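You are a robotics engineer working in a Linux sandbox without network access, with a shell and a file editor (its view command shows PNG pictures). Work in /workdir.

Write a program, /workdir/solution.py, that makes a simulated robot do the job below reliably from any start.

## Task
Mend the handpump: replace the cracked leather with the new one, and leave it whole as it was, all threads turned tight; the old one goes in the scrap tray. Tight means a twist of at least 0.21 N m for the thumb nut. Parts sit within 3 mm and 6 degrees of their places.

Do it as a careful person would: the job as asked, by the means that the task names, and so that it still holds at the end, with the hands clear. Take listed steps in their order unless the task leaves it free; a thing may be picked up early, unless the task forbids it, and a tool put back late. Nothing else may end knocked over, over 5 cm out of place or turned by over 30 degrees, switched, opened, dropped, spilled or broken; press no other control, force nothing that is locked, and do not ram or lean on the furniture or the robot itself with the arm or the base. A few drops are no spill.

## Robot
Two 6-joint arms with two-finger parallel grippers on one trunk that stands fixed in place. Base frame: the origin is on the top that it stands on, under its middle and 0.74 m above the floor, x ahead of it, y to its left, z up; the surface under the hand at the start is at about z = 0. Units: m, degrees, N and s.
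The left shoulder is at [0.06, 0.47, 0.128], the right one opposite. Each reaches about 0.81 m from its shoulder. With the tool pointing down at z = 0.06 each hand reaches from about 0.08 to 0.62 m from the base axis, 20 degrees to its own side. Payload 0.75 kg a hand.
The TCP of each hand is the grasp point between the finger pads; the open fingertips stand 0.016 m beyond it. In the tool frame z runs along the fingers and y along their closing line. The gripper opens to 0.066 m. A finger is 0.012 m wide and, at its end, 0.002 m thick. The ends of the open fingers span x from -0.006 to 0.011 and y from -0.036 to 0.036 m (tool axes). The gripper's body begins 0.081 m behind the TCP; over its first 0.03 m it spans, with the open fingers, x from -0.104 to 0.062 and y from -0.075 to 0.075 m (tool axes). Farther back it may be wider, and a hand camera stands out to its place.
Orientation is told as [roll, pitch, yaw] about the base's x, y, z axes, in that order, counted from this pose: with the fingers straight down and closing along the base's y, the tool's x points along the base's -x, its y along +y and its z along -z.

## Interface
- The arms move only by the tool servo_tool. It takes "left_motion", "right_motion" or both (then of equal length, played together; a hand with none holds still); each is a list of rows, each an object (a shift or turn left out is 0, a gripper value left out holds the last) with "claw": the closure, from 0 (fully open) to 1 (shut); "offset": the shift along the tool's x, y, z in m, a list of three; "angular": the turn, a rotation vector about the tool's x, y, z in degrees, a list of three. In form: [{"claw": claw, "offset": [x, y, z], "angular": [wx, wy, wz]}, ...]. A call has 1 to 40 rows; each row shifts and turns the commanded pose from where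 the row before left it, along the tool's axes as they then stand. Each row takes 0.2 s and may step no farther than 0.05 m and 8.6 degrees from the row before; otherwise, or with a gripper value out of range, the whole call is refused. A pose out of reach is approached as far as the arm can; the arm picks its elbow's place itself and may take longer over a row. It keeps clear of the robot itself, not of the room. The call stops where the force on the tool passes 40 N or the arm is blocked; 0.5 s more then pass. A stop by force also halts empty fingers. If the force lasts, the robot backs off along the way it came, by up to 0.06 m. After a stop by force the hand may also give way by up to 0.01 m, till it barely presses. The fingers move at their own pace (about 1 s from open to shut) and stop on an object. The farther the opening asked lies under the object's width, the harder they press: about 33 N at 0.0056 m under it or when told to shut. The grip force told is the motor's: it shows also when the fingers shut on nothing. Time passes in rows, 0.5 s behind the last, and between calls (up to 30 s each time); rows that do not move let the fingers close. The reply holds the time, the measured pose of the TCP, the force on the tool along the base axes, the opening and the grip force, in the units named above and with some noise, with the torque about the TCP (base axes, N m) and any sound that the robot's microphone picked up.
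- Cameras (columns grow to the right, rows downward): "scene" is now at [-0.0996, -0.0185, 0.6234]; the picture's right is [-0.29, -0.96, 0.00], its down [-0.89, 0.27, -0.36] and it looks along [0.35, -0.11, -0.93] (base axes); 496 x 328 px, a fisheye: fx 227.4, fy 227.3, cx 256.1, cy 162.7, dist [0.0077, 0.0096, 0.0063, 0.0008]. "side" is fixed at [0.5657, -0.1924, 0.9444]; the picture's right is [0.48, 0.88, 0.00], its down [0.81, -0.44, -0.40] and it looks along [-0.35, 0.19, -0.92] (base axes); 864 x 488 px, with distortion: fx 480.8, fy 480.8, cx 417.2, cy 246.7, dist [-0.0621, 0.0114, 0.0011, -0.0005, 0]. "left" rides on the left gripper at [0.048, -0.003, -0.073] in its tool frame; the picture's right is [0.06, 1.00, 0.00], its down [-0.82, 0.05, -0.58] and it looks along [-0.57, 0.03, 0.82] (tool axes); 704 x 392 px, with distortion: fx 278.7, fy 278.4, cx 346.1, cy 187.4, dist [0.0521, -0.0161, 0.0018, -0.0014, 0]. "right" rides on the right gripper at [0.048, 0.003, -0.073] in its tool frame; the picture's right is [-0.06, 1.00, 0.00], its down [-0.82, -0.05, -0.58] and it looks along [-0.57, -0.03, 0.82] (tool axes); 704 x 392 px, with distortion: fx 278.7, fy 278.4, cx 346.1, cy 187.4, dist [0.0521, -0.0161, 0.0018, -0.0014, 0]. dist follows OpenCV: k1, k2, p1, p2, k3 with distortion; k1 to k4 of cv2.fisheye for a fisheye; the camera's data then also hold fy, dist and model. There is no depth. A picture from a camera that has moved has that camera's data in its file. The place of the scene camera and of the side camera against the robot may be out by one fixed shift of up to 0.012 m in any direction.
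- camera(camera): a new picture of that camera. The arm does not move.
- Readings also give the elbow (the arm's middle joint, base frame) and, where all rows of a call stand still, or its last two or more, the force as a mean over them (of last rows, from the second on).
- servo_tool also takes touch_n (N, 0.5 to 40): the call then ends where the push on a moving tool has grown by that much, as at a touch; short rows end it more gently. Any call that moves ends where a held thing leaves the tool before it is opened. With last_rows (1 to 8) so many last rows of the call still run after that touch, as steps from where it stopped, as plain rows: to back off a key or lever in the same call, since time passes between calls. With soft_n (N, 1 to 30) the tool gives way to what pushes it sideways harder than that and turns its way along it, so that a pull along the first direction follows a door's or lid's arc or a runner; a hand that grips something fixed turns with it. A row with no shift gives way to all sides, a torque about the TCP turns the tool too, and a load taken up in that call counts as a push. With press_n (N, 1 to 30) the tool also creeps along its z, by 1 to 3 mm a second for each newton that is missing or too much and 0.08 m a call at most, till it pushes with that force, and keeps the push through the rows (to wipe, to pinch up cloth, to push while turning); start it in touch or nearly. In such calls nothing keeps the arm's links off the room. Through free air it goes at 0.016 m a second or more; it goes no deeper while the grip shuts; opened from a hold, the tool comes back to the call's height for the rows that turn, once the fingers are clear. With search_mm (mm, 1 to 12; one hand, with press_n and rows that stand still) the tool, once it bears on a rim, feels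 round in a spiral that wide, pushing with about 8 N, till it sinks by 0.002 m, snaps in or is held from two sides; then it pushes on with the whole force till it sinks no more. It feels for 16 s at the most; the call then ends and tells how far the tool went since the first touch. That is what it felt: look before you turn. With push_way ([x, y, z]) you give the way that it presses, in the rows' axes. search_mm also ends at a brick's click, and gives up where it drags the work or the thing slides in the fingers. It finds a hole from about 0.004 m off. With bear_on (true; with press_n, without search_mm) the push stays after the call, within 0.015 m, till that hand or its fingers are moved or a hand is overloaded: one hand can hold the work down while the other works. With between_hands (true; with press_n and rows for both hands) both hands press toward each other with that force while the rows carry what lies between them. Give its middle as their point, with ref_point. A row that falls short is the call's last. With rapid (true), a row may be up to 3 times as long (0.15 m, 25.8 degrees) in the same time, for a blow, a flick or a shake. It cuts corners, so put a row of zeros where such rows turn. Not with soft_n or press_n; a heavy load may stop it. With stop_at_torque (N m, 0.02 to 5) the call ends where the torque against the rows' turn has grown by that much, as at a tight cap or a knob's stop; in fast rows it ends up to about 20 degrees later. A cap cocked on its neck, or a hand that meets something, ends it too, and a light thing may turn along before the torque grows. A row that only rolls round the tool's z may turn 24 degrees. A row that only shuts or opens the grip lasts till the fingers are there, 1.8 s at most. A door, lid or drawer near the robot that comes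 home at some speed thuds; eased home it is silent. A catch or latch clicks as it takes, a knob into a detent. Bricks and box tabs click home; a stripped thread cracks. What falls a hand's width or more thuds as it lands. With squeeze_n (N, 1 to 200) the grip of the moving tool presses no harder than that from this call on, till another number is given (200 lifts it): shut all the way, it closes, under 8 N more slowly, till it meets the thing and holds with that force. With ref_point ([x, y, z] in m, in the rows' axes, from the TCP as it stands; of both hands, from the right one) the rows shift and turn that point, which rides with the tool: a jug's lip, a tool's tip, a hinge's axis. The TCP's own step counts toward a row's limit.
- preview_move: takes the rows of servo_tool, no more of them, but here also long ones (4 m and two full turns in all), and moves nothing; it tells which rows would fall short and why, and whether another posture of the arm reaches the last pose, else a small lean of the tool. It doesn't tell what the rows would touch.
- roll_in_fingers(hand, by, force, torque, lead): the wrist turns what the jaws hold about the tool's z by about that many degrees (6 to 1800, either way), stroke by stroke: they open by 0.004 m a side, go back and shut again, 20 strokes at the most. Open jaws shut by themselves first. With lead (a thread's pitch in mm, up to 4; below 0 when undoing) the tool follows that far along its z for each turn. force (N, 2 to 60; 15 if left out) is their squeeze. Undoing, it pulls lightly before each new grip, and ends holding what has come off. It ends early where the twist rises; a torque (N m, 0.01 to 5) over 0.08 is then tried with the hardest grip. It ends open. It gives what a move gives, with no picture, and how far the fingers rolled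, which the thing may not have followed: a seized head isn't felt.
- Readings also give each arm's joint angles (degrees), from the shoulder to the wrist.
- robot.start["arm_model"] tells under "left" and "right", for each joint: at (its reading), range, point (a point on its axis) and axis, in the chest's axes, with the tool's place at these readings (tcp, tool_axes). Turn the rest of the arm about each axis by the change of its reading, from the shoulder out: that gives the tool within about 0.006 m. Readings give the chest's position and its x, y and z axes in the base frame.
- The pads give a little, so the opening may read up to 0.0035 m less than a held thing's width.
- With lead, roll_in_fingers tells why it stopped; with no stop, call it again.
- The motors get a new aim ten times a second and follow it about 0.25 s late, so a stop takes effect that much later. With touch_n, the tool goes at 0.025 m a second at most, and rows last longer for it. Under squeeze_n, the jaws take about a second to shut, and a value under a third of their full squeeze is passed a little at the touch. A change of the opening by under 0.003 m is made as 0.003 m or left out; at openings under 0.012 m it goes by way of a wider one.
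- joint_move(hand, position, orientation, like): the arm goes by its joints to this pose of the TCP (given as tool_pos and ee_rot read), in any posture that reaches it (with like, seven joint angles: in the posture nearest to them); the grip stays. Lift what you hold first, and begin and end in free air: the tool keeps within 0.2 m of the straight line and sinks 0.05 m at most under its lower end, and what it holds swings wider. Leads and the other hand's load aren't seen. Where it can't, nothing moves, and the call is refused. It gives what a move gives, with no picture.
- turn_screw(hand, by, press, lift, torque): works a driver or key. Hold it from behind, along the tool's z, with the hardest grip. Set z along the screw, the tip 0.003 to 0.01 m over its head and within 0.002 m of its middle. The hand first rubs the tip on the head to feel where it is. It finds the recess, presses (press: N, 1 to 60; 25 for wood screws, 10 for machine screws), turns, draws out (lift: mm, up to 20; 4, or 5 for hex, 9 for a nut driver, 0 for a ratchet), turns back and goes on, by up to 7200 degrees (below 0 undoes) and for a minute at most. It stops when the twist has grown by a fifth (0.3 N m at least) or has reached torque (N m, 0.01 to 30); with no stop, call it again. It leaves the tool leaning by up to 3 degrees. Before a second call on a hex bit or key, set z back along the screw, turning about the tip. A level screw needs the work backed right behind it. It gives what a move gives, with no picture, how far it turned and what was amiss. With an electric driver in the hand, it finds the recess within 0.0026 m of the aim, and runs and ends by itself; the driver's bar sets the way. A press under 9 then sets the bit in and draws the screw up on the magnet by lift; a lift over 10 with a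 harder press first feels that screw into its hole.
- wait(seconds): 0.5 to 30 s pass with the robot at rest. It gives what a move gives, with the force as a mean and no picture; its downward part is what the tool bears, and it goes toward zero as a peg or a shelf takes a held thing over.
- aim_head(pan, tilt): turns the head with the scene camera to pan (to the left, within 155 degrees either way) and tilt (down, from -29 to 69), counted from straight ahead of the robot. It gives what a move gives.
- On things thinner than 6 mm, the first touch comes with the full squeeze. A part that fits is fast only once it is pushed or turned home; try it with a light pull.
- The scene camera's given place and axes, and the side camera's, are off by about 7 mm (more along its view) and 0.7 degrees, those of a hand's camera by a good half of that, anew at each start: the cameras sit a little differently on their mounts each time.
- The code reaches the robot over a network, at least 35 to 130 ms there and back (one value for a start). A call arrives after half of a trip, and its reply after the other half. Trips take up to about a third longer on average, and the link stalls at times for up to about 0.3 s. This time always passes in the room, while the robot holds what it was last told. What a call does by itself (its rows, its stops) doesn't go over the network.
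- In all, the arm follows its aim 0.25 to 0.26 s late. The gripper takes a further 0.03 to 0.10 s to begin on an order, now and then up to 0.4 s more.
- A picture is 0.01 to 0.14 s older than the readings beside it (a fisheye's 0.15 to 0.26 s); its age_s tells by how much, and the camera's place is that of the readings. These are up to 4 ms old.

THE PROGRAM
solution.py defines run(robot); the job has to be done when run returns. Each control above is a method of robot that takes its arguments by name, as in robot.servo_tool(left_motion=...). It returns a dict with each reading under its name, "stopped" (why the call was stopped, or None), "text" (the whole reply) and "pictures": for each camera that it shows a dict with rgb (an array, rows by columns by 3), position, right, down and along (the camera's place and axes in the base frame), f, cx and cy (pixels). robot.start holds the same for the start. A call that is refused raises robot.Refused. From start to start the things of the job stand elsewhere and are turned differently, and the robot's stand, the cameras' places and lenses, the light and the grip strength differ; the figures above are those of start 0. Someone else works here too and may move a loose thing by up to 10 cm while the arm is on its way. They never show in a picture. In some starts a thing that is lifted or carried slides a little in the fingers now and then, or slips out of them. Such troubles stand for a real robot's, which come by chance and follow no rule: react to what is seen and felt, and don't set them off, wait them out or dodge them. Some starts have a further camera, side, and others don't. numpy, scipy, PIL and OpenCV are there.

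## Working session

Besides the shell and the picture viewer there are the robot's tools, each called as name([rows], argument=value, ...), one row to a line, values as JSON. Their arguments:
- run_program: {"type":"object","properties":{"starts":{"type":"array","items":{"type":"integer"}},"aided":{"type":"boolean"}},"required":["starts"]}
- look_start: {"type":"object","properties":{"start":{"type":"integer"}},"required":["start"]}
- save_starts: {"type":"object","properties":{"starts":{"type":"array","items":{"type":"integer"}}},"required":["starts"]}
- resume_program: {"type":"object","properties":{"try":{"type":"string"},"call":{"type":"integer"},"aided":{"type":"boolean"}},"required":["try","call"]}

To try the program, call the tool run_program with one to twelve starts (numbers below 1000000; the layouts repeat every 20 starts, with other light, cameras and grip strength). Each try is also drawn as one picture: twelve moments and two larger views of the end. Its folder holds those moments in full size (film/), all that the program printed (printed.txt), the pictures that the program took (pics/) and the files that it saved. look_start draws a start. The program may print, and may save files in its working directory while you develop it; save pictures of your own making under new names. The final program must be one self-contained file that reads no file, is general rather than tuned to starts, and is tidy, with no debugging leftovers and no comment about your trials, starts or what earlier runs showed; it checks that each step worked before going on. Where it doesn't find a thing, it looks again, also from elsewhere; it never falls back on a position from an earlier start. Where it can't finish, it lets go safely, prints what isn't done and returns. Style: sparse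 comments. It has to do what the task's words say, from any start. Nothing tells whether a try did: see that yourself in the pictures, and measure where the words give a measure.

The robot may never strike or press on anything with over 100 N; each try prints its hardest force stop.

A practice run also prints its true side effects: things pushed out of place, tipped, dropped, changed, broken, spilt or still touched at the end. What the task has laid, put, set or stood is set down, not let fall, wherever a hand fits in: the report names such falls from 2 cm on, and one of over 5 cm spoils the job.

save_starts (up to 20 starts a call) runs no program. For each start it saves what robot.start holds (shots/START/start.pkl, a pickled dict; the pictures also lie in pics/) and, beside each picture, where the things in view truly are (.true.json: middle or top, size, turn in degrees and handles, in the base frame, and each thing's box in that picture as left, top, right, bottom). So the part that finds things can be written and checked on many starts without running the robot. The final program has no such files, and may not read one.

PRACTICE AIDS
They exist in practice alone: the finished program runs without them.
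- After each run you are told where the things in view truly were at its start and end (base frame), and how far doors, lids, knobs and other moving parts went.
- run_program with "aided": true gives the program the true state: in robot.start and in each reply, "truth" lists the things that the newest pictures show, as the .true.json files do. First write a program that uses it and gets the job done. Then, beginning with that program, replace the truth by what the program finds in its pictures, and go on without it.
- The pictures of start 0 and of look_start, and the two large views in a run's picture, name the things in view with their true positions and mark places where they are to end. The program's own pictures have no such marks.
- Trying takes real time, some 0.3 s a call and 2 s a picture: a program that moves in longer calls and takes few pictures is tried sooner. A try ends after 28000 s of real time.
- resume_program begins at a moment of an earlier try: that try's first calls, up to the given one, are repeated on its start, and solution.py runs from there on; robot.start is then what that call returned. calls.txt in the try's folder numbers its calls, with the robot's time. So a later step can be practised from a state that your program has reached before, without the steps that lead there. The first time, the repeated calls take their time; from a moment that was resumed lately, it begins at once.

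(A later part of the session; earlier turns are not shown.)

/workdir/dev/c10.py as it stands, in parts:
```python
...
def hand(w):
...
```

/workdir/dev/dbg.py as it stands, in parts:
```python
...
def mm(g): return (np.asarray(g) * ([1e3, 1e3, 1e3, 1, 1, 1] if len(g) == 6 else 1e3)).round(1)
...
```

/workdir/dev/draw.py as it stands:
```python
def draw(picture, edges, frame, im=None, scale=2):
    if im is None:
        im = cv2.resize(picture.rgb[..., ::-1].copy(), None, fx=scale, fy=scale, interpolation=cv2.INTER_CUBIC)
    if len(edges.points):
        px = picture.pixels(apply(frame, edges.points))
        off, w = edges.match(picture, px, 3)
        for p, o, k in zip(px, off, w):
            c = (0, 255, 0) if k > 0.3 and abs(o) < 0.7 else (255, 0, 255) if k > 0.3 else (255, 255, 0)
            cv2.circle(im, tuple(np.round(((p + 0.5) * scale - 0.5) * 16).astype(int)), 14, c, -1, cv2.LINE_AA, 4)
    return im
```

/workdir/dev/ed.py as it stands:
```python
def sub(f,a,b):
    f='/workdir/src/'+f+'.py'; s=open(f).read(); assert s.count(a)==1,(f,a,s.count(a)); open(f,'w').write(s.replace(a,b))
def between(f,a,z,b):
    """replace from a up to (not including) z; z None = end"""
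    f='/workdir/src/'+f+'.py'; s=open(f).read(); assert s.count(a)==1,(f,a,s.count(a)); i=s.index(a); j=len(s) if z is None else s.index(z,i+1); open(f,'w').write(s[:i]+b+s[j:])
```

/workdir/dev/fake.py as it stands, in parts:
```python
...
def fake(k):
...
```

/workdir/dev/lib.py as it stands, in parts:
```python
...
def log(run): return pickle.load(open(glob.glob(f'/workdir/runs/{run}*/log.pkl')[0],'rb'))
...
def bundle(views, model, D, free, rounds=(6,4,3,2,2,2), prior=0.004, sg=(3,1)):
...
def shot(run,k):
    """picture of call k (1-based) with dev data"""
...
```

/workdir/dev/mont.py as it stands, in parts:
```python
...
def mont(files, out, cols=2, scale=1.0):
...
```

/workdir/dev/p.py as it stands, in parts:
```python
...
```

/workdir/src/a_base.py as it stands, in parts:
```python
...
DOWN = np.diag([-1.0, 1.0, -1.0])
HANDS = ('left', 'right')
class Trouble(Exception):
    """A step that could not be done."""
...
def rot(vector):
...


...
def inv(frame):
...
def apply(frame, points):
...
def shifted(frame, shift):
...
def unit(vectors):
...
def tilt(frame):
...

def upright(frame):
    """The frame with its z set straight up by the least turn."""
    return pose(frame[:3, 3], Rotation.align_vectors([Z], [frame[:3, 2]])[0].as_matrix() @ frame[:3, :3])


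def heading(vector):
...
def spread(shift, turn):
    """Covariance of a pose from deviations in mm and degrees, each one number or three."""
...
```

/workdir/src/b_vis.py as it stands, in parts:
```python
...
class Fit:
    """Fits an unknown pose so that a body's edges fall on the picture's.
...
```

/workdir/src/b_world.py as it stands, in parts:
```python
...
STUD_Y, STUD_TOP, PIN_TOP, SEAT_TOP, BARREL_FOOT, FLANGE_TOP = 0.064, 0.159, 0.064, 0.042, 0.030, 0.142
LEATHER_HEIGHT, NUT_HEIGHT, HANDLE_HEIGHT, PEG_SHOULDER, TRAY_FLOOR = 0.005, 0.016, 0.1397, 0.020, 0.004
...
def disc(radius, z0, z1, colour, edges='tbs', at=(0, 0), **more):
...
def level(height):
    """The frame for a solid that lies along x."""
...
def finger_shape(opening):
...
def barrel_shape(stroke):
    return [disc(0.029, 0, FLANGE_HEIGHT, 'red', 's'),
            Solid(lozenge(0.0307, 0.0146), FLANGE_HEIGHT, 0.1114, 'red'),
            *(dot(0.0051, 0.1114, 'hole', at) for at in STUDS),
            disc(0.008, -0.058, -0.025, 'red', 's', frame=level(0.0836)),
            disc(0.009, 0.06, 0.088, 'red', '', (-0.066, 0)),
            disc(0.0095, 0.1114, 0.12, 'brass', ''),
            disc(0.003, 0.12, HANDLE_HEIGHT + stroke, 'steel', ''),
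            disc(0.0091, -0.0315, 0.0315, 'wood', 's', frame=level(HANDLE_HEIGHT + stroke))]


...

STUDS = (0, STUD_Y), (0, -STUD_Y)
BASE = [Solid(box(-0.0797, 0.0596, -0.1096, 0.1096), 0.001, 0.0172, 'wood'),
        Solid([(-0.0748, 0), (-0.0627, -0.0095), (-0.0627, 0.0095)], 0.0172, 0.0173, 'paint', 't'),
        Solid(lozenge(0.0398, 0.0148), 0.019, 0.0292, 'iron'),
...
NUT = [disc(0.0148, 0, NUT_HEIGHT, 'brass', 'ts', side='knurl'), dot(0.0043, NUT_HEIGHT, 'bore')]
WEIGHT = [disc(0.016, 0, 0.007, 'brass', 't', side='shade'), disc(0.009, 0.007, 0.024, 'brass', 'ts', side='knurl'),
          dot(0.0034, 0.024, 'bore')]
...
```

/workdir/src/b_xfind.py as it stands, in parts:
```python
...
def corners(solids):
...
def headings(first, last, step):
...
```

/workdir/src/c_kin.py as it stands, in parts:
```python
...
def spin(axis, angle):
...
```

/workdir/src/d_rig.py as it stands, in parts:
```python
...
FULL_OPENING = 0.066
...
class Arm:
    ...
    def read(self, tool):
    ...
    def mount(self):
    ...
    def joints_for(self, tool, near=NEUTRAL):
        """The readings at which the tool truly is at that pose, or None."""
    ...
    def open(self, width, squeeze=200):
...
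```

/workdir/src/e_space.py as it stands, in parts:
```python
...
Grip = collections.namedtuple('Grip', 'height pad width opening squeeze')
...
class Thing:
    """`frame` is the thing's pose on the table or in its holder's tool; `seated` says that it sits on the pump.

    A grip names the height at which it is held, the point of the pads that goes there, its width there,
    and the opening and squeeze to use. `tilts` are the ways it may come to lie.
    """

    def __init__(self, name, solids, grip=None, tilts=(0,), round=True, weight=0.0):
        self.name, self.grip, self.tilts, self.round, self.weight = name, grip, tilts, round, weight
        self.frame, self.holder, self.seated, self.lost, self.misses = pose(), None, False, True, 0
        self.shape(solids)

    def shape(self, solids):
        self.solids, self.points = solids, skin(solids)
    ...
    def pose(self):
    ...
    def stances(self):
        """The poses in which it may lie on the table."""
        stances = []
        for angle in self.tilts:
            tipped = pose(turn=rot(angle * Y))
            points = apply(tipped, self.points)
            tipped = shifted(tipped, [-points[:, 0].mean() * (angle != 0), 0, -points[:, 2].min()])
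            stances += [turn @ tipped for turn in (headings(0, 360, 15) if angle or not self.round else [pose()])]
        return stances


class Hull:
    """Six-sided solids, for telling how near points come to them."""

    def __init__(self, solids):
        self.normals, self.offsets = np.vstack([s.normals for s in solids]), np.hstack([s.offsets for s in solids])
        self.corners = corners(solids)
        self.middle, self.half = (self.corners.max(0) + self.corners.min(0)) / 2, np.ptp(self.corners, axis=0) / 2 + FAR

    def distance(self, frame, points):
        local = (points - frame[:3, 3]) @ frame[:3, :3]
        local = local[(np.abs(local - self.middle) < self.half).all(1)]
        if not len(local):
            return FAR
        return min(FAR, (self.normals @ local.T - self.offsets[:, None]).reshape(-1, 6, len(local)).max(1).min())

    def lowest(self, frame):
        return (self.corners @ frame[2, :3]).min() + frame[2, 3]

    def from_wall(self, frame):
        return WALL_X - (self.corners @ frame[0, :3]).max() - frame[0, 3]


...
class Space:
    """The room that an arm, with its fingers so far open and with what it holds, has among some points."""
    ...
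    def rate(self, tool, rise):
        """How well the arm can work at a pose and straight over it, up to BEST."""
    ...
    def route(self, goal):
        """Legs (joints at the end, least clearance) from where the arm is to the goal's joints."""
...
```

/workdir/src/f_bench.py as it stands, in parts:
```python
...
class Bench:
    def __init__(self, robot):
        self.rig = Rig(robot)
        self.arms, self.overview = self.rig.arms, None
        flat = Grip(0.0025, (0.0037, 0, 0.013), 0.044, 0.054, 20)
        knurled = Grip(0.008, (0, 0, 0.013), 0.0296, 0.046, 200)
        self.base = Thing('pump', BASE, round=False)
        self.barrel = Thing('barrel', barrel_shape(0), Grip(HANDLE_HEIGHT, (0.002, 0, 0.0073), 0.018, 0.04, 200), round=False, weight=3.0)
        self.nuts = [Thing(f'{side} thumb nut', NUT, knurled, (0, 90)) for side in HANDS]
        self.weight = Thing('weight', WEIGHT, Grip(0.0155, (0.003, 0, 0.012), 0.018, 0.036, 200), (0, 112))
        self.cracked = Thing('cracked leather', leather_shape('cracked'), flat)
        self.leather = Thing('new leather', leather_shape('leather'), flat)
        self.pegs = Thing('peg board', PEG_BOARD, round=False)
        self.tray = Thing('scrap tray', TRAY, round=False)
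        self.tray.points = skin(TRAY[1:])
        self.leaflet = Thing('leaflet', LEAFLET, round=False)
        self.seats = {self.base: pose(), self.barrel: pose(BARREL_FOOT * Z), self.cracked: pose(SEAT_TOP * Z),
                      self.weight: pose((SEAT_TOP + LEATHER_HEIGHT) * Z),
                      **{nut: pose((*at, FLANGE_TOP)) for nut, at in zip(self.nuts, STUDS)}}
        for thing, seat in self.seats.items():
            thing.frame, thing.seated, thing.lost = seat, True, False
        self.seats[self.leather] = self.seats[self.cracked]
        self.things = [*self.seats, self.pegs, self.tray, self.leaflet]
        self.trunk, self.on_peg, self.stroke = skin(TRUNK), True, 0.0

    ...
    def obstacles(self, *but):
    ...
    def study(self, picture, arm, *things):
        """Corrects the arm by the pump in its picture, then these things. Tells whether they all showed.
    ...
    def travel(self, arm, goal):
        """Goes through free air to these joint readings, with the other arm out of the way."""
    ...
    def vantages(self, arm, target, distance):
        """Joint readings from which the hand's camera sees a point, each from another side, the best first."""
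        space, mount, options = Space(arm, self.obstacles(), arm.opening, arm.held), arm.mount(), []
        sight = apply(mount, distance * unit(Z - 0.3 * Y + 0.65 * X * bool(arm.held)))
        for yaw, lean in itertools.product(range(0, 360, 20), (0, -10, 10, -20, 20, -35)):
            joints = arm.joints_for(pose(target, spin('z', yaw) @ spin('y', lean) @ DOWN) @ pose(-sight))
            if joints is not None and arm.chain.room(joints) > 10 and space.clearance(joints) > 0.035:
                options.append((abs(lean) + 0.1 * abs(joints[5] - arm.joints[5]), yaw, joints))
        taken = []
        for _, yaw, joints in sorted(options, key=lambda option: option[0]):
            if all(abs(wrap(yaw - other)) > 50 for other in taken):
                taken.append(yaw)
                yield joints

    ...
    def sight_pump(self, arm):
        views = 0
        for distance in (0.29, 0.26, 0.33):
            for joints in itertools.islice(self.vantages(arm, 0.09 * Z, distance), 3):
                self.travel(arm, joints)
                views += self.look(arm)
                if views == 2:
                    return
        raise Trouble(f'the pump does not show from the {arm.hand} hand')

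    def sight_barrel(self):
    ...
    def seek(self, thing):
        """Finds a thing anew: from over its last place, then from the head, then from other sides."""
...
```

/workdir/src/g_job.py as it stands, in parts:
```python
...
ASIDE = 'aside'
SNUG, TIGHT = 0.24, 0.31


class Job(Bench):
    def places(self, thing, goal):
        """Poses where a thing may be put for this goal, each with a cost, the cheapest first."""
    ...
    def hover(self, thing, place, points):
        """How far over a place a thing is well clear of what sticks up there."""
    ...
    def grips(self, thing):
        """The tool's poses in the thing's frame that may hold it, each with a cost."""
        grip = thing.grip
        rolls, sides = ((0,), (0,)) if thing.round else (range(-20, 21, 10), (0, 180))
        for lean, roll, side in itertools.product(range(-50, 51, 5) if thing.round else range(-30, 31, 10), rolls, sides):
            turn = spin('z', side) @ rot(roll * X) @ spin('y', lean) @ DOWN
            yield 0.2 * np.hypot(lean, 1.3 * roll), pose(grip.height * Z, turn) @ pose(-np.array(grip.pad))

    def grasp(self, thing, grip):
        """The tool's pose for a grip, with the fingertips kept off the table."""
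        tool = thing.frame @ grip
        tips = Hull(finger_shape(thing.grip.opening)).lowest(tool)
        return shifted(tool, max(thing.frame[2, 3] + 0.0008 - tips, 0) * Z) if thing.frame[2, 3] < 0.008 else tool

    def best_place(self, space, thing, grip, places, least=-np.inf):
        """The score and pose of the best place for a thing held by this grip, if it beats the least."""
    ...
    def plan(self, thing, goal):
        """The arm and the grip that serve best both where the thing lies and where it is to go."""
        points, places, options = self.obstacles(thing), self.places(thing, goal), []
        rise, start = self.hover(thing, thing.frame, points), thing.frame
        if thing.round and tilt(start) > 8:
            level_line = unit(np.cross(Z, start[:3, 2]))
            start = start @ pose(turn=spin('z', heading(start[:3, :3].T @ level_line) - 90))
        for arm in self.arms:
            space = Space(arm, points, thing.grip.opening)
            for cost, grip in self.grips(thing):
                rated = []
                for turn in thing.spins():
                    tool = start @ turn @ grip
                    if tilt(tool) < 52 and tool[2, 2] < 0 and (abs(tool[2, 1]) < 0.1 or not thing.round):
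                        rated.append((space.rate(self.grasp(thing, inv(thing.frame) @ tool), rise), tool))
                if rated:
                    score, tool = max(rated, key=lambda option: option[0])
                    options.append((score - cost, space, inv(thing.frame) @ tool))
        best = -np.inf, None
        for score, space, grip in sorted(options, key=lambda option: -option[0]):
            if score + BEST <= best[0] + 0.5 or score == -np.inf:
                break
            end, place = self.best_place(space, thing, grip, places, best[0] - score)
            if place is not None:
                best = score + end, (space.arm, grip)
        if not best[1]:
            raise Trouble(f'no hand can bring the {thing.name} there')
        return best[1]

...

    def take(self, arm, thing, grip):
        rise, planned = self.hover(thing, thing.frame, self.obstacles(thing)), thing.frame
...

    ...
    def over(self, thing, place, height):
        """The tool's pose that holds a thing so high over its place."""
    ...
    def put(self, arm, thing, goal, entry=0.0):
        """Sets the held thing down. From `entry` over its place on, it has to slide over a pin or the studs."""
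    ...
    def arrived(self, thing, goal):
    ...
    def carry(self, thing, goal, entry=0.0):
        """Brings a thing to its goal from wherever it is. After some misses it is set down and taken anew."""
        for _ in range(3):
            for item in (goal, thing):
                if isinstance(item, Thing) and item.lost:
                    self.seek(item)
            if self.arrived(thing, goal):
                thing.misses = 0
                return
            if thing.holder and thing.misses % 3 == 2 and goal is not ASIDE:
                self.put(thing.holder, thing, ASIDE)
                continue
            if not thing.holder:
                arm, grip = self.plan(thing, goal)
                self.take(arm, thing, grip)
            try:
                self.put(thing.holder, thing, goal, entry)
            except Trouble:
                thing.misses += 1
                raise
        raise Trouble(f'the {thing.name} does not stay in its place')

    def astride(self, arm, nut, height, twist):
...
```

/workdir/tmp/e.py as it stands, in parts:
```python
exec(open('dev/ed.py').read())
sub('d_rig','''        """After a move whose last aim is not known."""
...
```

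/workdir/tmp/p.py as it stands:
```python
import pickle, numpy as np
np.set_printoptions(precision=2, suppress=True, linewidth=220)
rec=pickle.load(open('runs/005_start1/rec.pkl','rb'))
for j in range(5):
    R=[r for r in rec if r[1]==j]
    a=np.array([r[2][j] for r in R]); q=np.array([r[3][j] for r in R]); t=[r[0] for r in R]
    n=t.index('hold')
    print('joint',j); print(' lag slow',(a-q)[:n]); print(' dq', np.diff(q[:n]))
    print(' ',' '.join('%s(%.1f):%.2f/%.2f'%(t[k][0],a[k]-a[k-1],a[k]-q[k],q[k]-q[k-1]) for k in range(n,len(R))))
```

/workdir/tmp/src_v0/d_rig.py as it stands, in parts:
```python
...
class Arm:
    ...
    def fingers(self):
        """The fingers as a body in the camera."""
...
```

View /workdir/tmp/a.png

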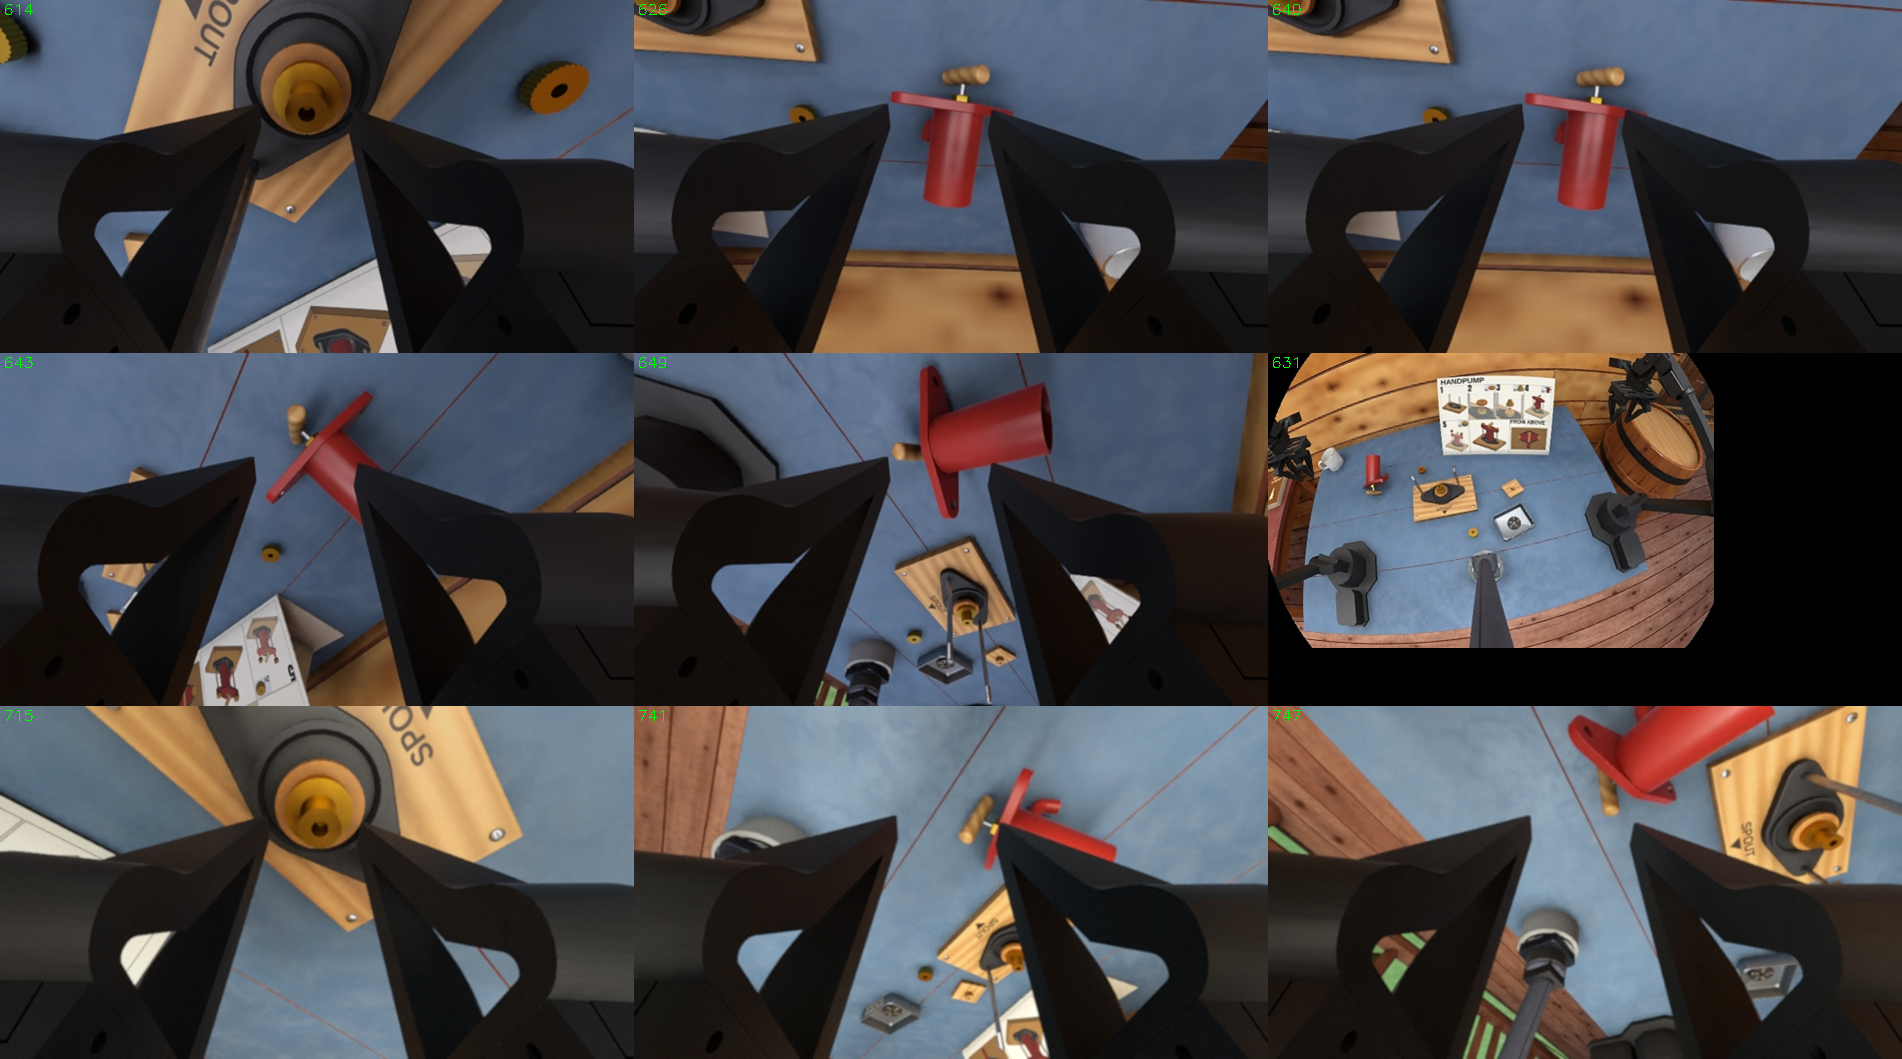

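```bash
cd /workdir && cat > dev/b1.py <<'E'
exec(open('/workdir/dev/lib.py').read())
from scipy.spatial import ConvexHull
P=corners(barrel_shape(0)); H=ConvexHull(P)
rng=np.random.default_rng(0)
for com in ((-.004,0,.07),(-.004,0,.08),(-.004,0,.09)):
    com=np.array(com); d=-(H.equations[:,:3]@com+H.equations[:,3]); foot=com+H.equations[:,:3]*d[:,None]
    inside=(foot@H.equations[:,:3].T+H.equations[:,3]).max(1)<1e-6
    N=np.unique(H.equations[inside,:3].round(2),axis=0)
    print(com)
    for n in N:
        if n[1]>=0: print('  down',n,'tilt %.0f'%np.degrees(np.arccos(-n[2])),'az %.0f'%heading(n),'h %.1f'%(1e3*((P-com)@unit(n)).max()))
E
python3 dev/b1.py; grep -h "slipped\|has moved" runs/*/trace.txt | sort | uniq | head; grep -l "slipped" runs/*/trace.txt
```

```text
[-0.004  0.     0.07 ]
  down [-0.72  0.48  0.51] tilt 121 az 146 h 61.4
  down [-0.58  0.74 -0.33] tilt 71 az 128 h 48.3
  down [ 0. -0. -1.] tilt 0 az -0 h 70.0
  down [-0.    0.44  0.9 ] tilt 154 az 90 h 71.7
  down [ 0.08  0.9  -0.43] tilt 65 az 85 h 56.9
  down [ 0.97  0.26 -0.03] tilt 88 az 15 h 34.9
  down [ 1.    0.   -0.02] tilt 89 az 0 h 34.4
[-0.004  0.     0.08 ]
  down [-0.74  0.67  0.  ] tilt 90 az 138 h 55.0
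  down [-0.72  0.48  0.51] tilt 121 az 146 h 56.4
  down [-0.58  0.74 -0.33] tilt 71 az 128 h 51.6
  down [ 0. -0. -1.] tilt 0 az -0 h 80.0
  down [-0.    0.44  0.9 ] tilt 154 az 90 h 62.7
  down [ 0.08  0.9  -0.43] tilt 65 az 85 h 61.2
  down [ 0.12  0.9  -0.43] tilt 65 az 82 h 61.1
  down [ 0.96  0.27 -0.03] tilt 88 az 16 h 35.2
  down [ 0.97  0.26 -0.03] tilt 88 az 15 h 35.2
  down [ 1.    0.   -0.02] tilt 89 az 0 h 34.6
[-0.004  0.     0.09 ]
  down [-0.74  0.67  0.  ] tilt 90 az 138 h 55.0
  down [-0.72  0.48  0.51] tilt 121 az 146 h 51.3
  down [-0.58  0.74 -0.33] tilt 71 az 128 h 54.9
  down [ 0. -0. -1.] tilt 0 az -0 h 90.0
  down [-0.    0.44  0.9 ] tilt 154 az 90 h 53.7
  down [ 0.08  0.9  -0.43] tilt 65 az 85 h 65.5
  down [ 0.12  0.9  -0.43] tilt 65 az 82 h 65.4
  down [ 0.96  0.27 -0.03] tilt 88 az 16 h 35.5
  down [ 0.97  0.26 -0.03] tilt 88 az 15 h 35.5
  down [ 1.    0.   -0.02] tilt 89 az 0 h 34.8
#346   TROUBLE the weight slipped out of the fingers
#346  TROUBLE the weight slipped out of the fingers
#520   TROUBLE the weight slipped out of the fingers
#520  TROUBLE the weight slipped out of the fingers
#829   TROUBLE the right thumb nut slipped out of the fingers
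#829  TROUBLE the right thumb nut slipped out of the fingers
runs/012_start1/trace.txt
runs/014_start1/trace.txt
runs/019_start5/trace.txt
```

```bash
cd /workdir && python3 dev/p.py 019_start6 4 2.0 741:330:50:560:220 744:200:0:430:170 751:240:30:470:200 755:240:30:470:200 758:240:30:470:200 019_start3/646:240:30:470:200 019_start3/653:240:30:470:200 019_start5/542:474:0:704:170
```

```text
(no output)
```

View /workdir/tmp/a.png

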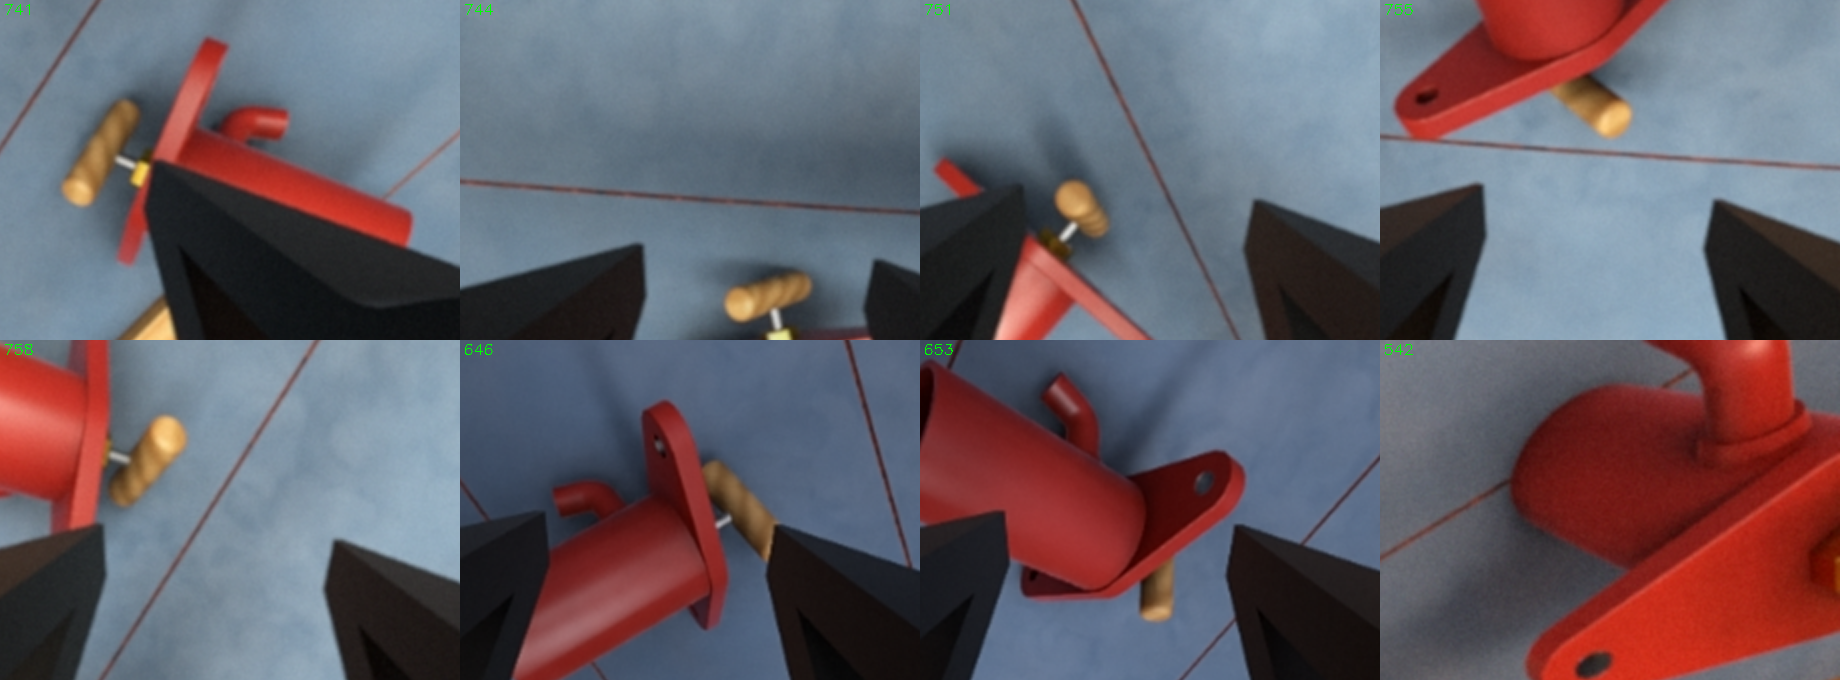

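```bash
cd /workdir && cat > dev/b2.py <<'E'
exec(open('/workdir/dev/lib.py').read())
views=[]
def model(D,tag=None):
    S=barrel_shape(0); a=D['a']*1e3
    S[5]=disc(D['r'],0,D['l'],'red','bs',frame=pose((D['x'],0,D['z']),rot(a*Y)))
    S[4]=disc(0.008, -0.05, -0.025, 'red', 's', frame=level(0.0836))
    return S
D=dict(r=.0075,l=.028,x=-.067,z=.05,a=.02)
for run,ks in (('019_start3',(626,643,646,649,653,657)),('019_start6',(741,747,751,758))):
    L=pickle.load(open(f'/workdir/runs/{run}/log.pkl','rb')); fr=None
    for k in ks:
        pic,dev=shot(run,k); oth=[(finger_shape(dev['opening']),inv(dev['mount']))]
        T=[t for t in L[k-1][2]['truth'] if 'plunger' in t['name']][0]
        ax=unit(np.array(T['axis'])); best=None
        for sp in ([0] if fr is not None else range(0,360,15)):
            R=Rotation.align_vectors([ax],[Z])[0].as_matrix()@spin('z',sp)
            f0=fr if fr is not None else dev['base']@pose(T['handles'][0],R)@pose(-HANDLE_HEIGHT*Z)
            if fr is None and f0[2,0]<0.5: continue
            f=Fit(pic,model(D),f0,spread(4,4),lambda at:inv(dev['cam'])@at,lambda at:oth)
            if best is None or f.count>best.count: best=f
        fr=best.frame; print(run,k,'%.2f'%best.support,best.count,'down',-fr[2,:3].round(2),'h %.1f'%(1e3*fr[2,3]), 'tilt %.1f az %.1f'%(np.degrees(np.arccos(fr[2,2])),heading(-fr[2,:3])))
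        views.append(dict(pic=pic,cam=inv(fr)@dev['cam'],others=oth,tag=None))
for i in range(2): D=bundle(views,model,D,list(D),prior=.01)
mont([draw(v['pic'],v['edges'],inv(v['cam']))[:500,400:1100] for v in views[:8]],'/workdir/tmp/a.png',4,0.68)
E
python3 dev/b2.py
```

```text
019_start3 626 0.62 104 down [-0.77  0.49  0.4 ] h 84.8 tilt 113.6 az 147.4
019_start3 643 0.68 113 down [-0.79  0.47  0.4 ] h 85.8 tilt 113.3 az 148.9
019_start3 646 0.64 127 down [-0.8   0.46  0.39] h 85.1 tilt 112.7 az 150.1
019_start3 649 0.70 137 down [-0.79  0.47  0.39] h 85.3 tilt 112.7 az 149.5
019_start3 653 0.62 123 down [-0.79  0.47  0.39] h 85.9 tilt 112.7 az 149.4
019_start3 657 0.73 136 down [-0.8   0.47  0.37] h 84.3 tilt 111.5 az 149.6
019_start6 741 0.46 76 down [-0.76 -0.52  0.4 ] h 85.3 tilt 113.3 az -145.7
019_start6 747 0.77 116 down [-0.8  -0.46  0.39] h 85.8 tilt 113.0 az -150.0
019_start6 751 0.72 91 down [-0.79 -0.47  0.39] h 85.5 tilt 113.2 az -149.2
019_start6 758 0.68 93 down [-0.8  -0.44  0.41] h 83.5 tilt 114.1 az -151.1
rms 0.319 1642
r=7.86(0.19), l=28.00(10.00), x=-68.69(1.52), z=52.65(3.27), a=19.74(2.87)
rms 0.327 1654
r=7.89(0.18), l=28.00(10.00), x=-68.14(1.02), z=56.03(1.87), a=20.37(2.47)
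```

View /workdir/tmp/a.png

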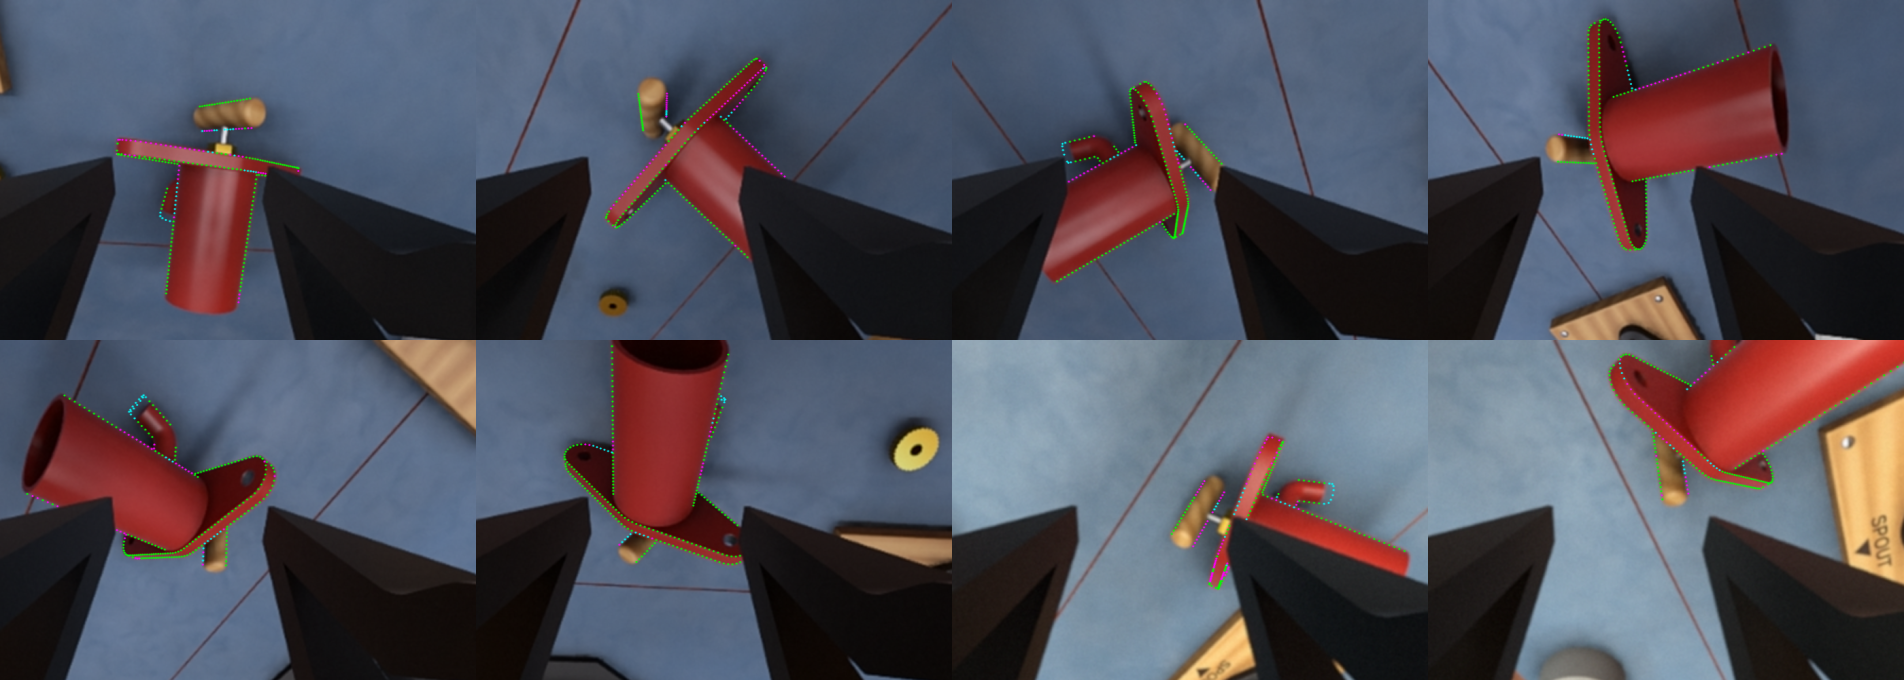

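```bash
cd /workdir && rm -rf src_bak4 && cp -r src src_bak4 && python3 - <<'E'
exec(open('dev/ed.py').read())
sub('b_world',"""            disc(0.008, -0.058, -0.025, 'red', 's', frame=level(0.0836)),
            disc(0.009, 0.06, 0.088, 'red', '', (-0.066, 0)),
""","""            disc(0.008, -0.058, -0.025, 'red', 's', frame=level(0.0836)),
            disc(0.008, 0, 0.023, 'red', '', frame=pose((-0.0665, 0, 0.062), rot(20 * Y))),
""")
sub('e_space',"""    and the opening and squeeze to use. `tilts` are the ways it may come to lie.
""","""    and the opening and squeeze to use. `sides` point down from it in the ways it may lie when it has fallen over.
""")
sub('e_space',"""grip=None, tilts=(0,), round=True, weight=0.0):
        self.name, self.grip, self.tilts, self.round, self.weight = name, grip, tilts, round, weight""",
"""grip=None, sides=(), round=True, weight=0.0):
        self.name, self.grip, self.sides, self.round, self.weight = name, grip, sides, round, weight""")
between('e_space',"        stances = []\n","\n\nclass Hull","""        stances = [pose()] if self.round else headings(0, 360, 15)
        for side in self.sides:
            tipped = pose(turn=turn_onto(side, -Z))
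            points = apply(tipped, self.points)
            tipped = shifted(tipped, -np.r_[points[:, :2].mean(0), points[:, 2].min()])
            stances += [turn @ tipped for turn in headings(0, 360, 15)]
        return stances
""")
sub('a_base','''def upright(frame):
    """The frame with its z set straight up by the least turn."""
    return pose(frame[:3, 3], Rotation.align_vectors([Z], [frame[:3, 2]])[0].as_matrix() @ frame[:3, :3])
''','''def turn_onto(vector, goal):
    """The least turn that brings a direction onto another."""
    return Rotation.align_vectors([goal], [vector])[0].as_matrix()


def upright(frame):
    return pose(frame[:3, 3], turn_onto(frame[:3, 2], Z) @ frame[:3, :3])
''')
sub('f_bench',"""        self.barrel = Thing('barrel', barrel_shape(0), Grip(HANDLE_HEIGHT, (0.002, 0, 0.0073), 0.018, 0.04, 200), round=False, weight=3.0)
        self.nuts = [Thing(f'{side} thumb nut', NUT, knurled, (0, 90)) for side in HANDS]
        self.weight = Thing('weight', WEIGHT, Grip(0.0155, (0.003, 0, 0.012), 0.018, 0.036, 200), (0, 112))
""","""        self.barrel = Thing('barrel', barrel_shape(0), Grip(HANDLE_HEIGHT, (0.002, 0, 0.0073), 0.018, 0.04, 200),
                            BARREL_SIDES, round=False, weight=3.0)
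        self.nuts = [Thing(f'{side} thumb nut', NUT, knurled, [X]) for side in HANDS]
        self.weight = Thing('weight', WEIGHT, Grip(0.0155, (0.003, 0, 0.012), 0.018, 0.036, 200), [X + 0.41 * Z])
""")
sub('b_world',"""STUDS = (0, STUD_Y), (0, -STUD_Y)
""","""STUDS = (0, STUD_Y), (0, -STUD_Y)
BARREL_SIDES = [(x, side * y, z) for x, y, z in ((-0.79, 0.47, 0.39), (-0.6, 0.73, -0.33), (0.97, 0.24, -0.03)) for side in (-1, 1)]
""")
sub('f_bench',"Space(arm, self.obstacles(), arm.opening, arm.held), arm.mount(), []","Space(arm, self.obstacles(), FULL_OPENING, arm.held), arm.mount(), []")
sub('f_bench',"""            self.travel(arm, joints)
            picture = arm.picture()
            self.study(picture, arm)
""","""            self.travel(arm, joints)
            if not arm.held:
                arm.open(FULL_OPENING)
            picture = arm.picture()
            self.study(picture, arm)
""")
between('g_job',"        grip = thing.grip\n        rolls","\n    def grasp","""        grip, fallen = thing.grip, tilt(thing.frame) > FALLEN
        leans = range(-100, 101, 10) if fallen else range(-50, 51, 5) if thing.round else range(-30, 31, 10)
        rolls, sides = ((0,), (0,)) if thing.round else (range(-20, 21, 10), (0, 180))
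        for lean, roll, side in itertools.product(leans, rolls, sides):
            turn = spin('z', side) @ rot(roll * X) @ spin('y', lean) @ DOWN
            yield (0.05 if fallen else 0.2) * np.hypot(lean, 1.3 * roll), pose(grip.height * Z, turn) @ pose(-np.array(grip.pad))
""")
sub('g_job',"SNUG, TIGHT = 0.24, 0.31\n","SNUG, TIGHT, FALLEN = 0.24, 0.31, 40\n")
sub('g_job',"""        for arm in self.arms:
            space = Space(arm, points, thing.grip.opening)
            for cost""","""        own = [apply(start, thing.points)] * (thing is self.barrel and tilt(start) > FALLEN)
        for arm in self.arms:
            here, there = (Space(arm, near, thing.grip.opening) for near in (np.vstack([points] + own), points))
            for cost""")
sub('g_job',"rated.append((space.rate(self.grasp","rated.append((here.rate(self.grasp")
sub('g_job',"options.append((score - cost, space, inv","options.append((score - cost, there, inv")
between('g_job','''        """Brings a thing to its goal from''',"        raise Trouble(f'the {thing.name} does not stay",'''        """Brings a thing to its goal from wherever it is.

        A fallen barrel is first stood up on the table, and so is a thing that has missed its place twice.
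        """
        for _ in range(4):
            for item in (goal, thing):
                if isinstance(item, Thing) and item.lost:
                    self.seek(item)
            if self.arrived(thing, goal):
                thing.misses = 0
                return
            anew = (thing is self.barrel and tilt(thing.frame) > FALLEN) or (thing.holder and thing.misses % 3 == 2)
            leg = (ASIDE, 0.0) if anew else (goal, entry)
            if not thing.holder:
                self.take(thing, *self.plan(thing, leg[0]))
            try:
                self.put(thing.holder, thing, *leg)
            except Trouble:
                thing.misses += 1
                raise
''')
sub('g_job',"def take(self, arm, thing, grip):","def take(self, thing, arm, grip):")
E
sed -i 's/tilt(start) > FALLEN)$/tilt(start) > FALLEN)/' src/g_job.py; python3 dev/b1.py | head -9
cat > dev/t5.py <<'E'
exec(open('/workdir/dev/fake.py').read())
# plan the righting of fallen things
what=sys.argv[1]; rng=np.random.default_rng(int(sys.argv[2]))
for i in range(int(sys.argv[3])):
    k=rng.integers(20); j=fake(k)
    for n in j.nuts: n.frame=shifted(n.frame,.008*Z)
    for th in (*j.nuts,j.barrel,j.weight):
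        arm,grip=j.plan(th,ASIDE); th.frame=j.best_place(Space(arm,j.obstacles(th),th.grip.opening),th,grip,j.places(th,ASIDE))[1]; th.seated=False
    th={'b':j.barrel,'w':j.weight,'n':j.nuts[0]}[what]; goal=ASIDE if what=='b' else j.seats[th]
    if what=='n': j.barrel.frame=j.seats[j.barrel]; goal=shifted(goal,.008*Z)
    S=th.stances(); S=S[24:] if what=='b' else S[1:]; f0=th.frame; out='%2d'%k
    for rep in range(5):
        while True:
            a=rng.uniform(0,6.3); n=rng.integers(len(S)); th.frame=shifted(S[n],f0[:3,3]+rng.uniform(.03,.14)*np.array([np.cos(a),np.sin(a),0]))
            if cKDTree(j.obstacles(th)).query(apply(th.frame,th.points))[0].min()>.015: break
        t1=time.time(); fr=th.frame
        try:
            arm,grip=j.plan(th,goal); pts=j.obstacles(th); sp=Space(arm,pts,th.grip.opening)
            rise=j.hover(th,th.frame,pts); s0=sp.rate(j.grasp(th,grip),rise); s1,place=j.best_place(sp,th,grip,j.places(th,goal))
            arm.joints=arm.home.copy(); q=arm.joints_for(shifted(th.frame@grip,rise*Z))
            r0=Space(arm,j.obstacles(),th.grip.opening).route(q); arm.joints=q
            th.frame=inv(grip); th.holder=arm
            r1=Space(arm,pts,th.grip.width,th).route(arm.joints_for(shifted(place,j.hover(th,place,pts)*Z)@grip))
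            out+='|s%d %s %d>%d %.0f/%.0f r%d,%d c%.0f %.0fs'%(n//24,arm.hand[0].upper(),tilt(fr@grip),np.degrees(np.arccos(-grip[2,2])),s0,s1,len(r0),len(r1),1e3*min(c for _,c in r0+r1),time.time()-t1)
        except Trouble as e: out+='|s%d FAIL %s h%.0f @%s'%(n//24,str(e)[:12],heading(fr[:,2]),mm(fr[:2,3]).round())
        th.holder=None
        for a in j.arms: a.joints=a.home.copy()
    print(out,flush=True)
E
(python3 dev/t5.py b 0 6 > tmp/b0.txt &  python3 dev/t5.py w 0 3 > tmp/w0.txt; python3 dev/t5.py n 0 3 >> tmp/w0.txt; wait); cat tmp/b0.txt tmp/w0.txt
```

```text
[-0.004  0.     0.07 ]
  down [-0.8   0.52  0.29] tilt 107 az 147 h 56.1
  down [-0.61  0.73 -0.32] tilt 71 az 130 h 47.4
  down [-0.  0. -1.] tilt 0 az 180 h 70.0
  down [-0.    0.44  0.9 ] tilt 154 az 90 h 71.7
  down [ 0.08  0.9  -0.43] tilt 65 az 85 h 56.9
  down [ 0.97  0.26 -0.03] tilt 88 az 15 h 34.9
  down [ 1.    0.   -0.02] tilt 89 az 0 h 34.4
[-0.004  0.     0.08 ]
17|s3 FAIL no hand can  h54 @[156. 105.]|s1 FAIL no hand can  h164 @[410. 135.]|s5 FAIL no hand can  h-136 @[390. 202.]|s4 FAIL no hand can  h-164 @[336. 173.]|s4 FAIL no hand can  h121 @[308.  -1.]
 1|s1 FAIL no hand can  h74 @[157.  80.]|s0 FAIL no hand can  h-134 @[333. 265.]|s4 FAIL no hand can  h-89 @[310. 226.]|s0 FAIL no hand can  h136 @[195.  73.]|s4 FAIL no hand can  h91 @[176. 114.]
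11|s1 FAIL no hand can  h134 @[228.  61.]|s5 FAIL no hand can  h134 @[248.  -9.]|s2 FAIL no hand can  h6 @[161.  28.]|s4 FAIL no hand can  h-119 @[284. 129.]|s3 FAIL no hand can  h-81 @[156. 228.]
missing scrap tray
 3|s4 FAIL no hand can  h61 @[173.  32.]|s1 FAIL no hand can  h-76 @[140. 243.]|s3 FAIL no hand can  h24 @[185. 136.]|s3 FAIL no hand can  h-66 @[143. 167.]|s0 FAIL no hand can  h-59 @[207. 194.]
 7|s4 FAIL no hand can  h-164 @[234. 105.]|s5 FAIL no hand can  h-151 @[361. 160.]|s3 FAIL no hand can  h24 @[209.  78.]|s2 FAIL no hand can  h-144 @[292. 111.]|s4 FAIL no hand can  h76 @[266. 130.]
19|s5 FAIL no hand can  h-151 @[330. 217.]|s0 FAIL no hand can  h16 @[240.  61.]|s5 FAIL no hand can  h-31 @[232. 334.]|s2 FAIL no hand can  h-24 @[216. 166.]|s4 FAIL no hand can  h-44 @[177. 358.]
17|s0 FAIL no hand can  h-135 @[-153.   41.]|s0 L 42>70 21/19 r3,4 c10 2s|s0 FAIL no hand can  h90 @[-198.  -67.]|s0 FAIL no hand can  h-30 @[-203.  -93.]|s0 FAIL no hand can  h-135 @[-183.   35.]
11|s0 L 42>70 20/19 r4,4 c10 4s|s0 L 42>70 20/19 r3,4 c10 3s|s0 FAIL no hand can  h-105 @[  8. 249.]|s0 FAIL no hand can  h-150 @[-57. 264.]|s0 FAIL no hand can  h-105 @[ 43. 228.]
12|s0 FAIL no hand can  h135 @[-120.  -55.]|s0 FAIL no hand can  h-90 @[-129.  -16.]|s0 FAIL no hand can  h-165 @[-188.   70.]|s0 FAIL no hand can  h45 @[-145.  -59.]|s0 FAIL no hand can  h-45 @[-177.   56.]
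17|s0 L 29>59 21/21 r3,3 c13 2s|s0 L 19>70 21/21 r1,3 c14 1s|s0 L 10>80 17/21 r3,3 c15 4s|s0 L 10>80 21/19 r1,2 c17 1s|s0 L 10>80 21/21 r1,4 c17 2s
14|s0 L 10>100 18/19 r1,4 c17 1s|s0 L 39>50 21/18 r1,4 c15 1s|s0 L 0>90 21/20 r1,3 c17 3s|s0 L 0>90 20/20 r4,3 c17 4s|s0 L 10>100 21/19 r1,3 c17 4s
 8|s0 L 10>80 21/21 r1,3 c17 2s|s0 L 30>59 21/21 r3,4 c13 2s|s0 L 39>50 12/18 r3,4 c4 13s|s0 L 10>80 21/21 r1,3 c17 2s|s0 L 0>90 16/16 r3,4 c8 4s
```

```bash
cd /workdir && cat > dev/t6.py <<'E'
exec(open('/workdir/dev/fake.py').read())
j=fake(1); th=j.barrel; S=th.stances()[24:]
for n in (0,6,12,18,48+3,96+5):
    th.frame=shifted(S[n],[.1,.25,0]); pts=j.obstacles(th); own=apply(th.frame,th.points); arm=j.arms[0]
    a,b=Space(arm,pts,.04),Space(arm,np.vstack([pts,own]),.04); res=[]
    for c,g in j.grips(th):
        tool=th.frame@g
        if tilt(tool)<52 and tool[2,2]<0:
            res.append((a.rate(tool,.035),b.rate(tool,.035),tilt(tool),np.degrees(np.arccos(-g[2,2])),[round(1e3*b.fingers.distance(shifted(tool,h*Z),own),1) for h in (0,.008,.021,.035)],round(1e3*b.hand.distance(tool,own))))
    print(n,len(res),sum(r[0]>-9 for r in res),sum(r[1]>-9 for r in res)); 
    for r in sorted(res,key=lambda r:-min(r[4]))[:4]: print('   ',np.round(r[:4]),r[4:])
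E
python3 dev/t6.py
```

```text
0 34 11 0
    [ 21. -inf  31. 100.] ([np.float64(2.0), np.float64(2.0), np.float64(1.9), np.float64(1.6)], 32)
    [-inf -inf  47.  81.] ([np.float64(6.0), np.float64(4.6), np.float64(1.7), np.float64(1.3)], 32)
    [-inf -inf  38.  90.] ([np.float64(8.7), np.float64(6.1), np.float64(1.9), np.float64(1.2)], 33)
    [-inf -inf  46.  80.] ([np.float64(9.3), np.float64(5.8), np.float64(2.8), np.float64(1.1)], 32)
6 34 18 0
    [-inf -inf  31. 100.] ([np.float64(2.0), np.float64(2.0), np.float64(1.9), np.float64(1.6)], 32)
    [-inf -inf  47.  81.] ([np.float64(6.0), np.float64(4.6), np.float64(1.7), np.float64(1.3)], 32)
    [ 18. -inf  38.  90.] ([np.float64(8.7), np.float64(6.1), np.float64(1.9), np.float64(1.2)], 33)
    [ 15. -inf  46.  80.] ([np.float64(9.3), np.float64(5.8), np.float64(2.8), np.float64(1.1)], 32)
12 34 22 0
    [ 17. -inf  31. 100.] ([np.float64(2.0), np.float64(2.0), np.float64(1.9), np.float64(1.6)], 32)
    [ 17. -inf  47.  81.] ([np.float64(6.0), np.float64(4.6), np.float64(1.7), np.float64(1.3)], 32)
    [ 21. -inf  38.  90.] ([np.float64(8.7), np.float64(6.1), np.float64(1.9), np.float64(1.2)], 33)
    [ 21. -inf  46.  80.] ([np.float64(9.3), np.float64(5.8), np.float64(2.8), np.float64(1.1)], 32)
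18 34 8 0
    [ 16. -inf  31. 100.] ([np.float64(2.0), np.float64(2.0), np.float64(1.9), np.float64(1.6)], 32)
    [-inf -inf  47.  81.] ([np.float64(6.0), np.float64(4.6), np.float64(1.7), np.float64(1.3)], 32)
    [-inf -inf  38.  90.] ([np.float64(8.7), np.float64(6.1), np.float64(1.9), np.float64(1.2)], 33)
    [-inf -inf  46.  80.] ([np.float64(9.3), np.float64(5.8), np.float64(2.8), np.float64(1.1)], 32)
51 46 33 0
    [ 16. -inf  41.  71.] ([np.float64(9.1), np.float64(5.9), np.float64(1.6), np.float64(4.3)], 32)
    [ 17. -inf  37.  62.] ([np.float64(8.4), np.float64(6.0), np.float64(1.1), np.float64(3.0)], 36)
    [ 16. -inf  47.  81.] ([np.float64(6.1), np.float64(5.9), np.float64(1.0), np.float64(2.7)], 32)
    [ 16. -inf  47.  81.] ([np.float64(6.7), np.float64(5.9), np.float64(0.0), np.float64(1.9)], 32)
101 66 62 0
    [ 21. -inf  13.  81.] ([np.float64(6.1), np.float64(7.6), np.float64(6.2), np.float64(3.5)], 7)
    [ 21. -inf  26.  62.] ([np.float64(5.3), np.float64(5.5), np.float64(6.2), np.float64(3.5)], 32)
    [ 21. -inf  35.  53.] ([np.float64(4.5), np.float64(6.0), np.float64(6.3), np.float64(3.5)], 34)
    [ 21. -inf  45.  44.] ([np.float64(4.1), np.float64(6.2), np.float64(6.4), np.float64(3.5)], 37)
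```

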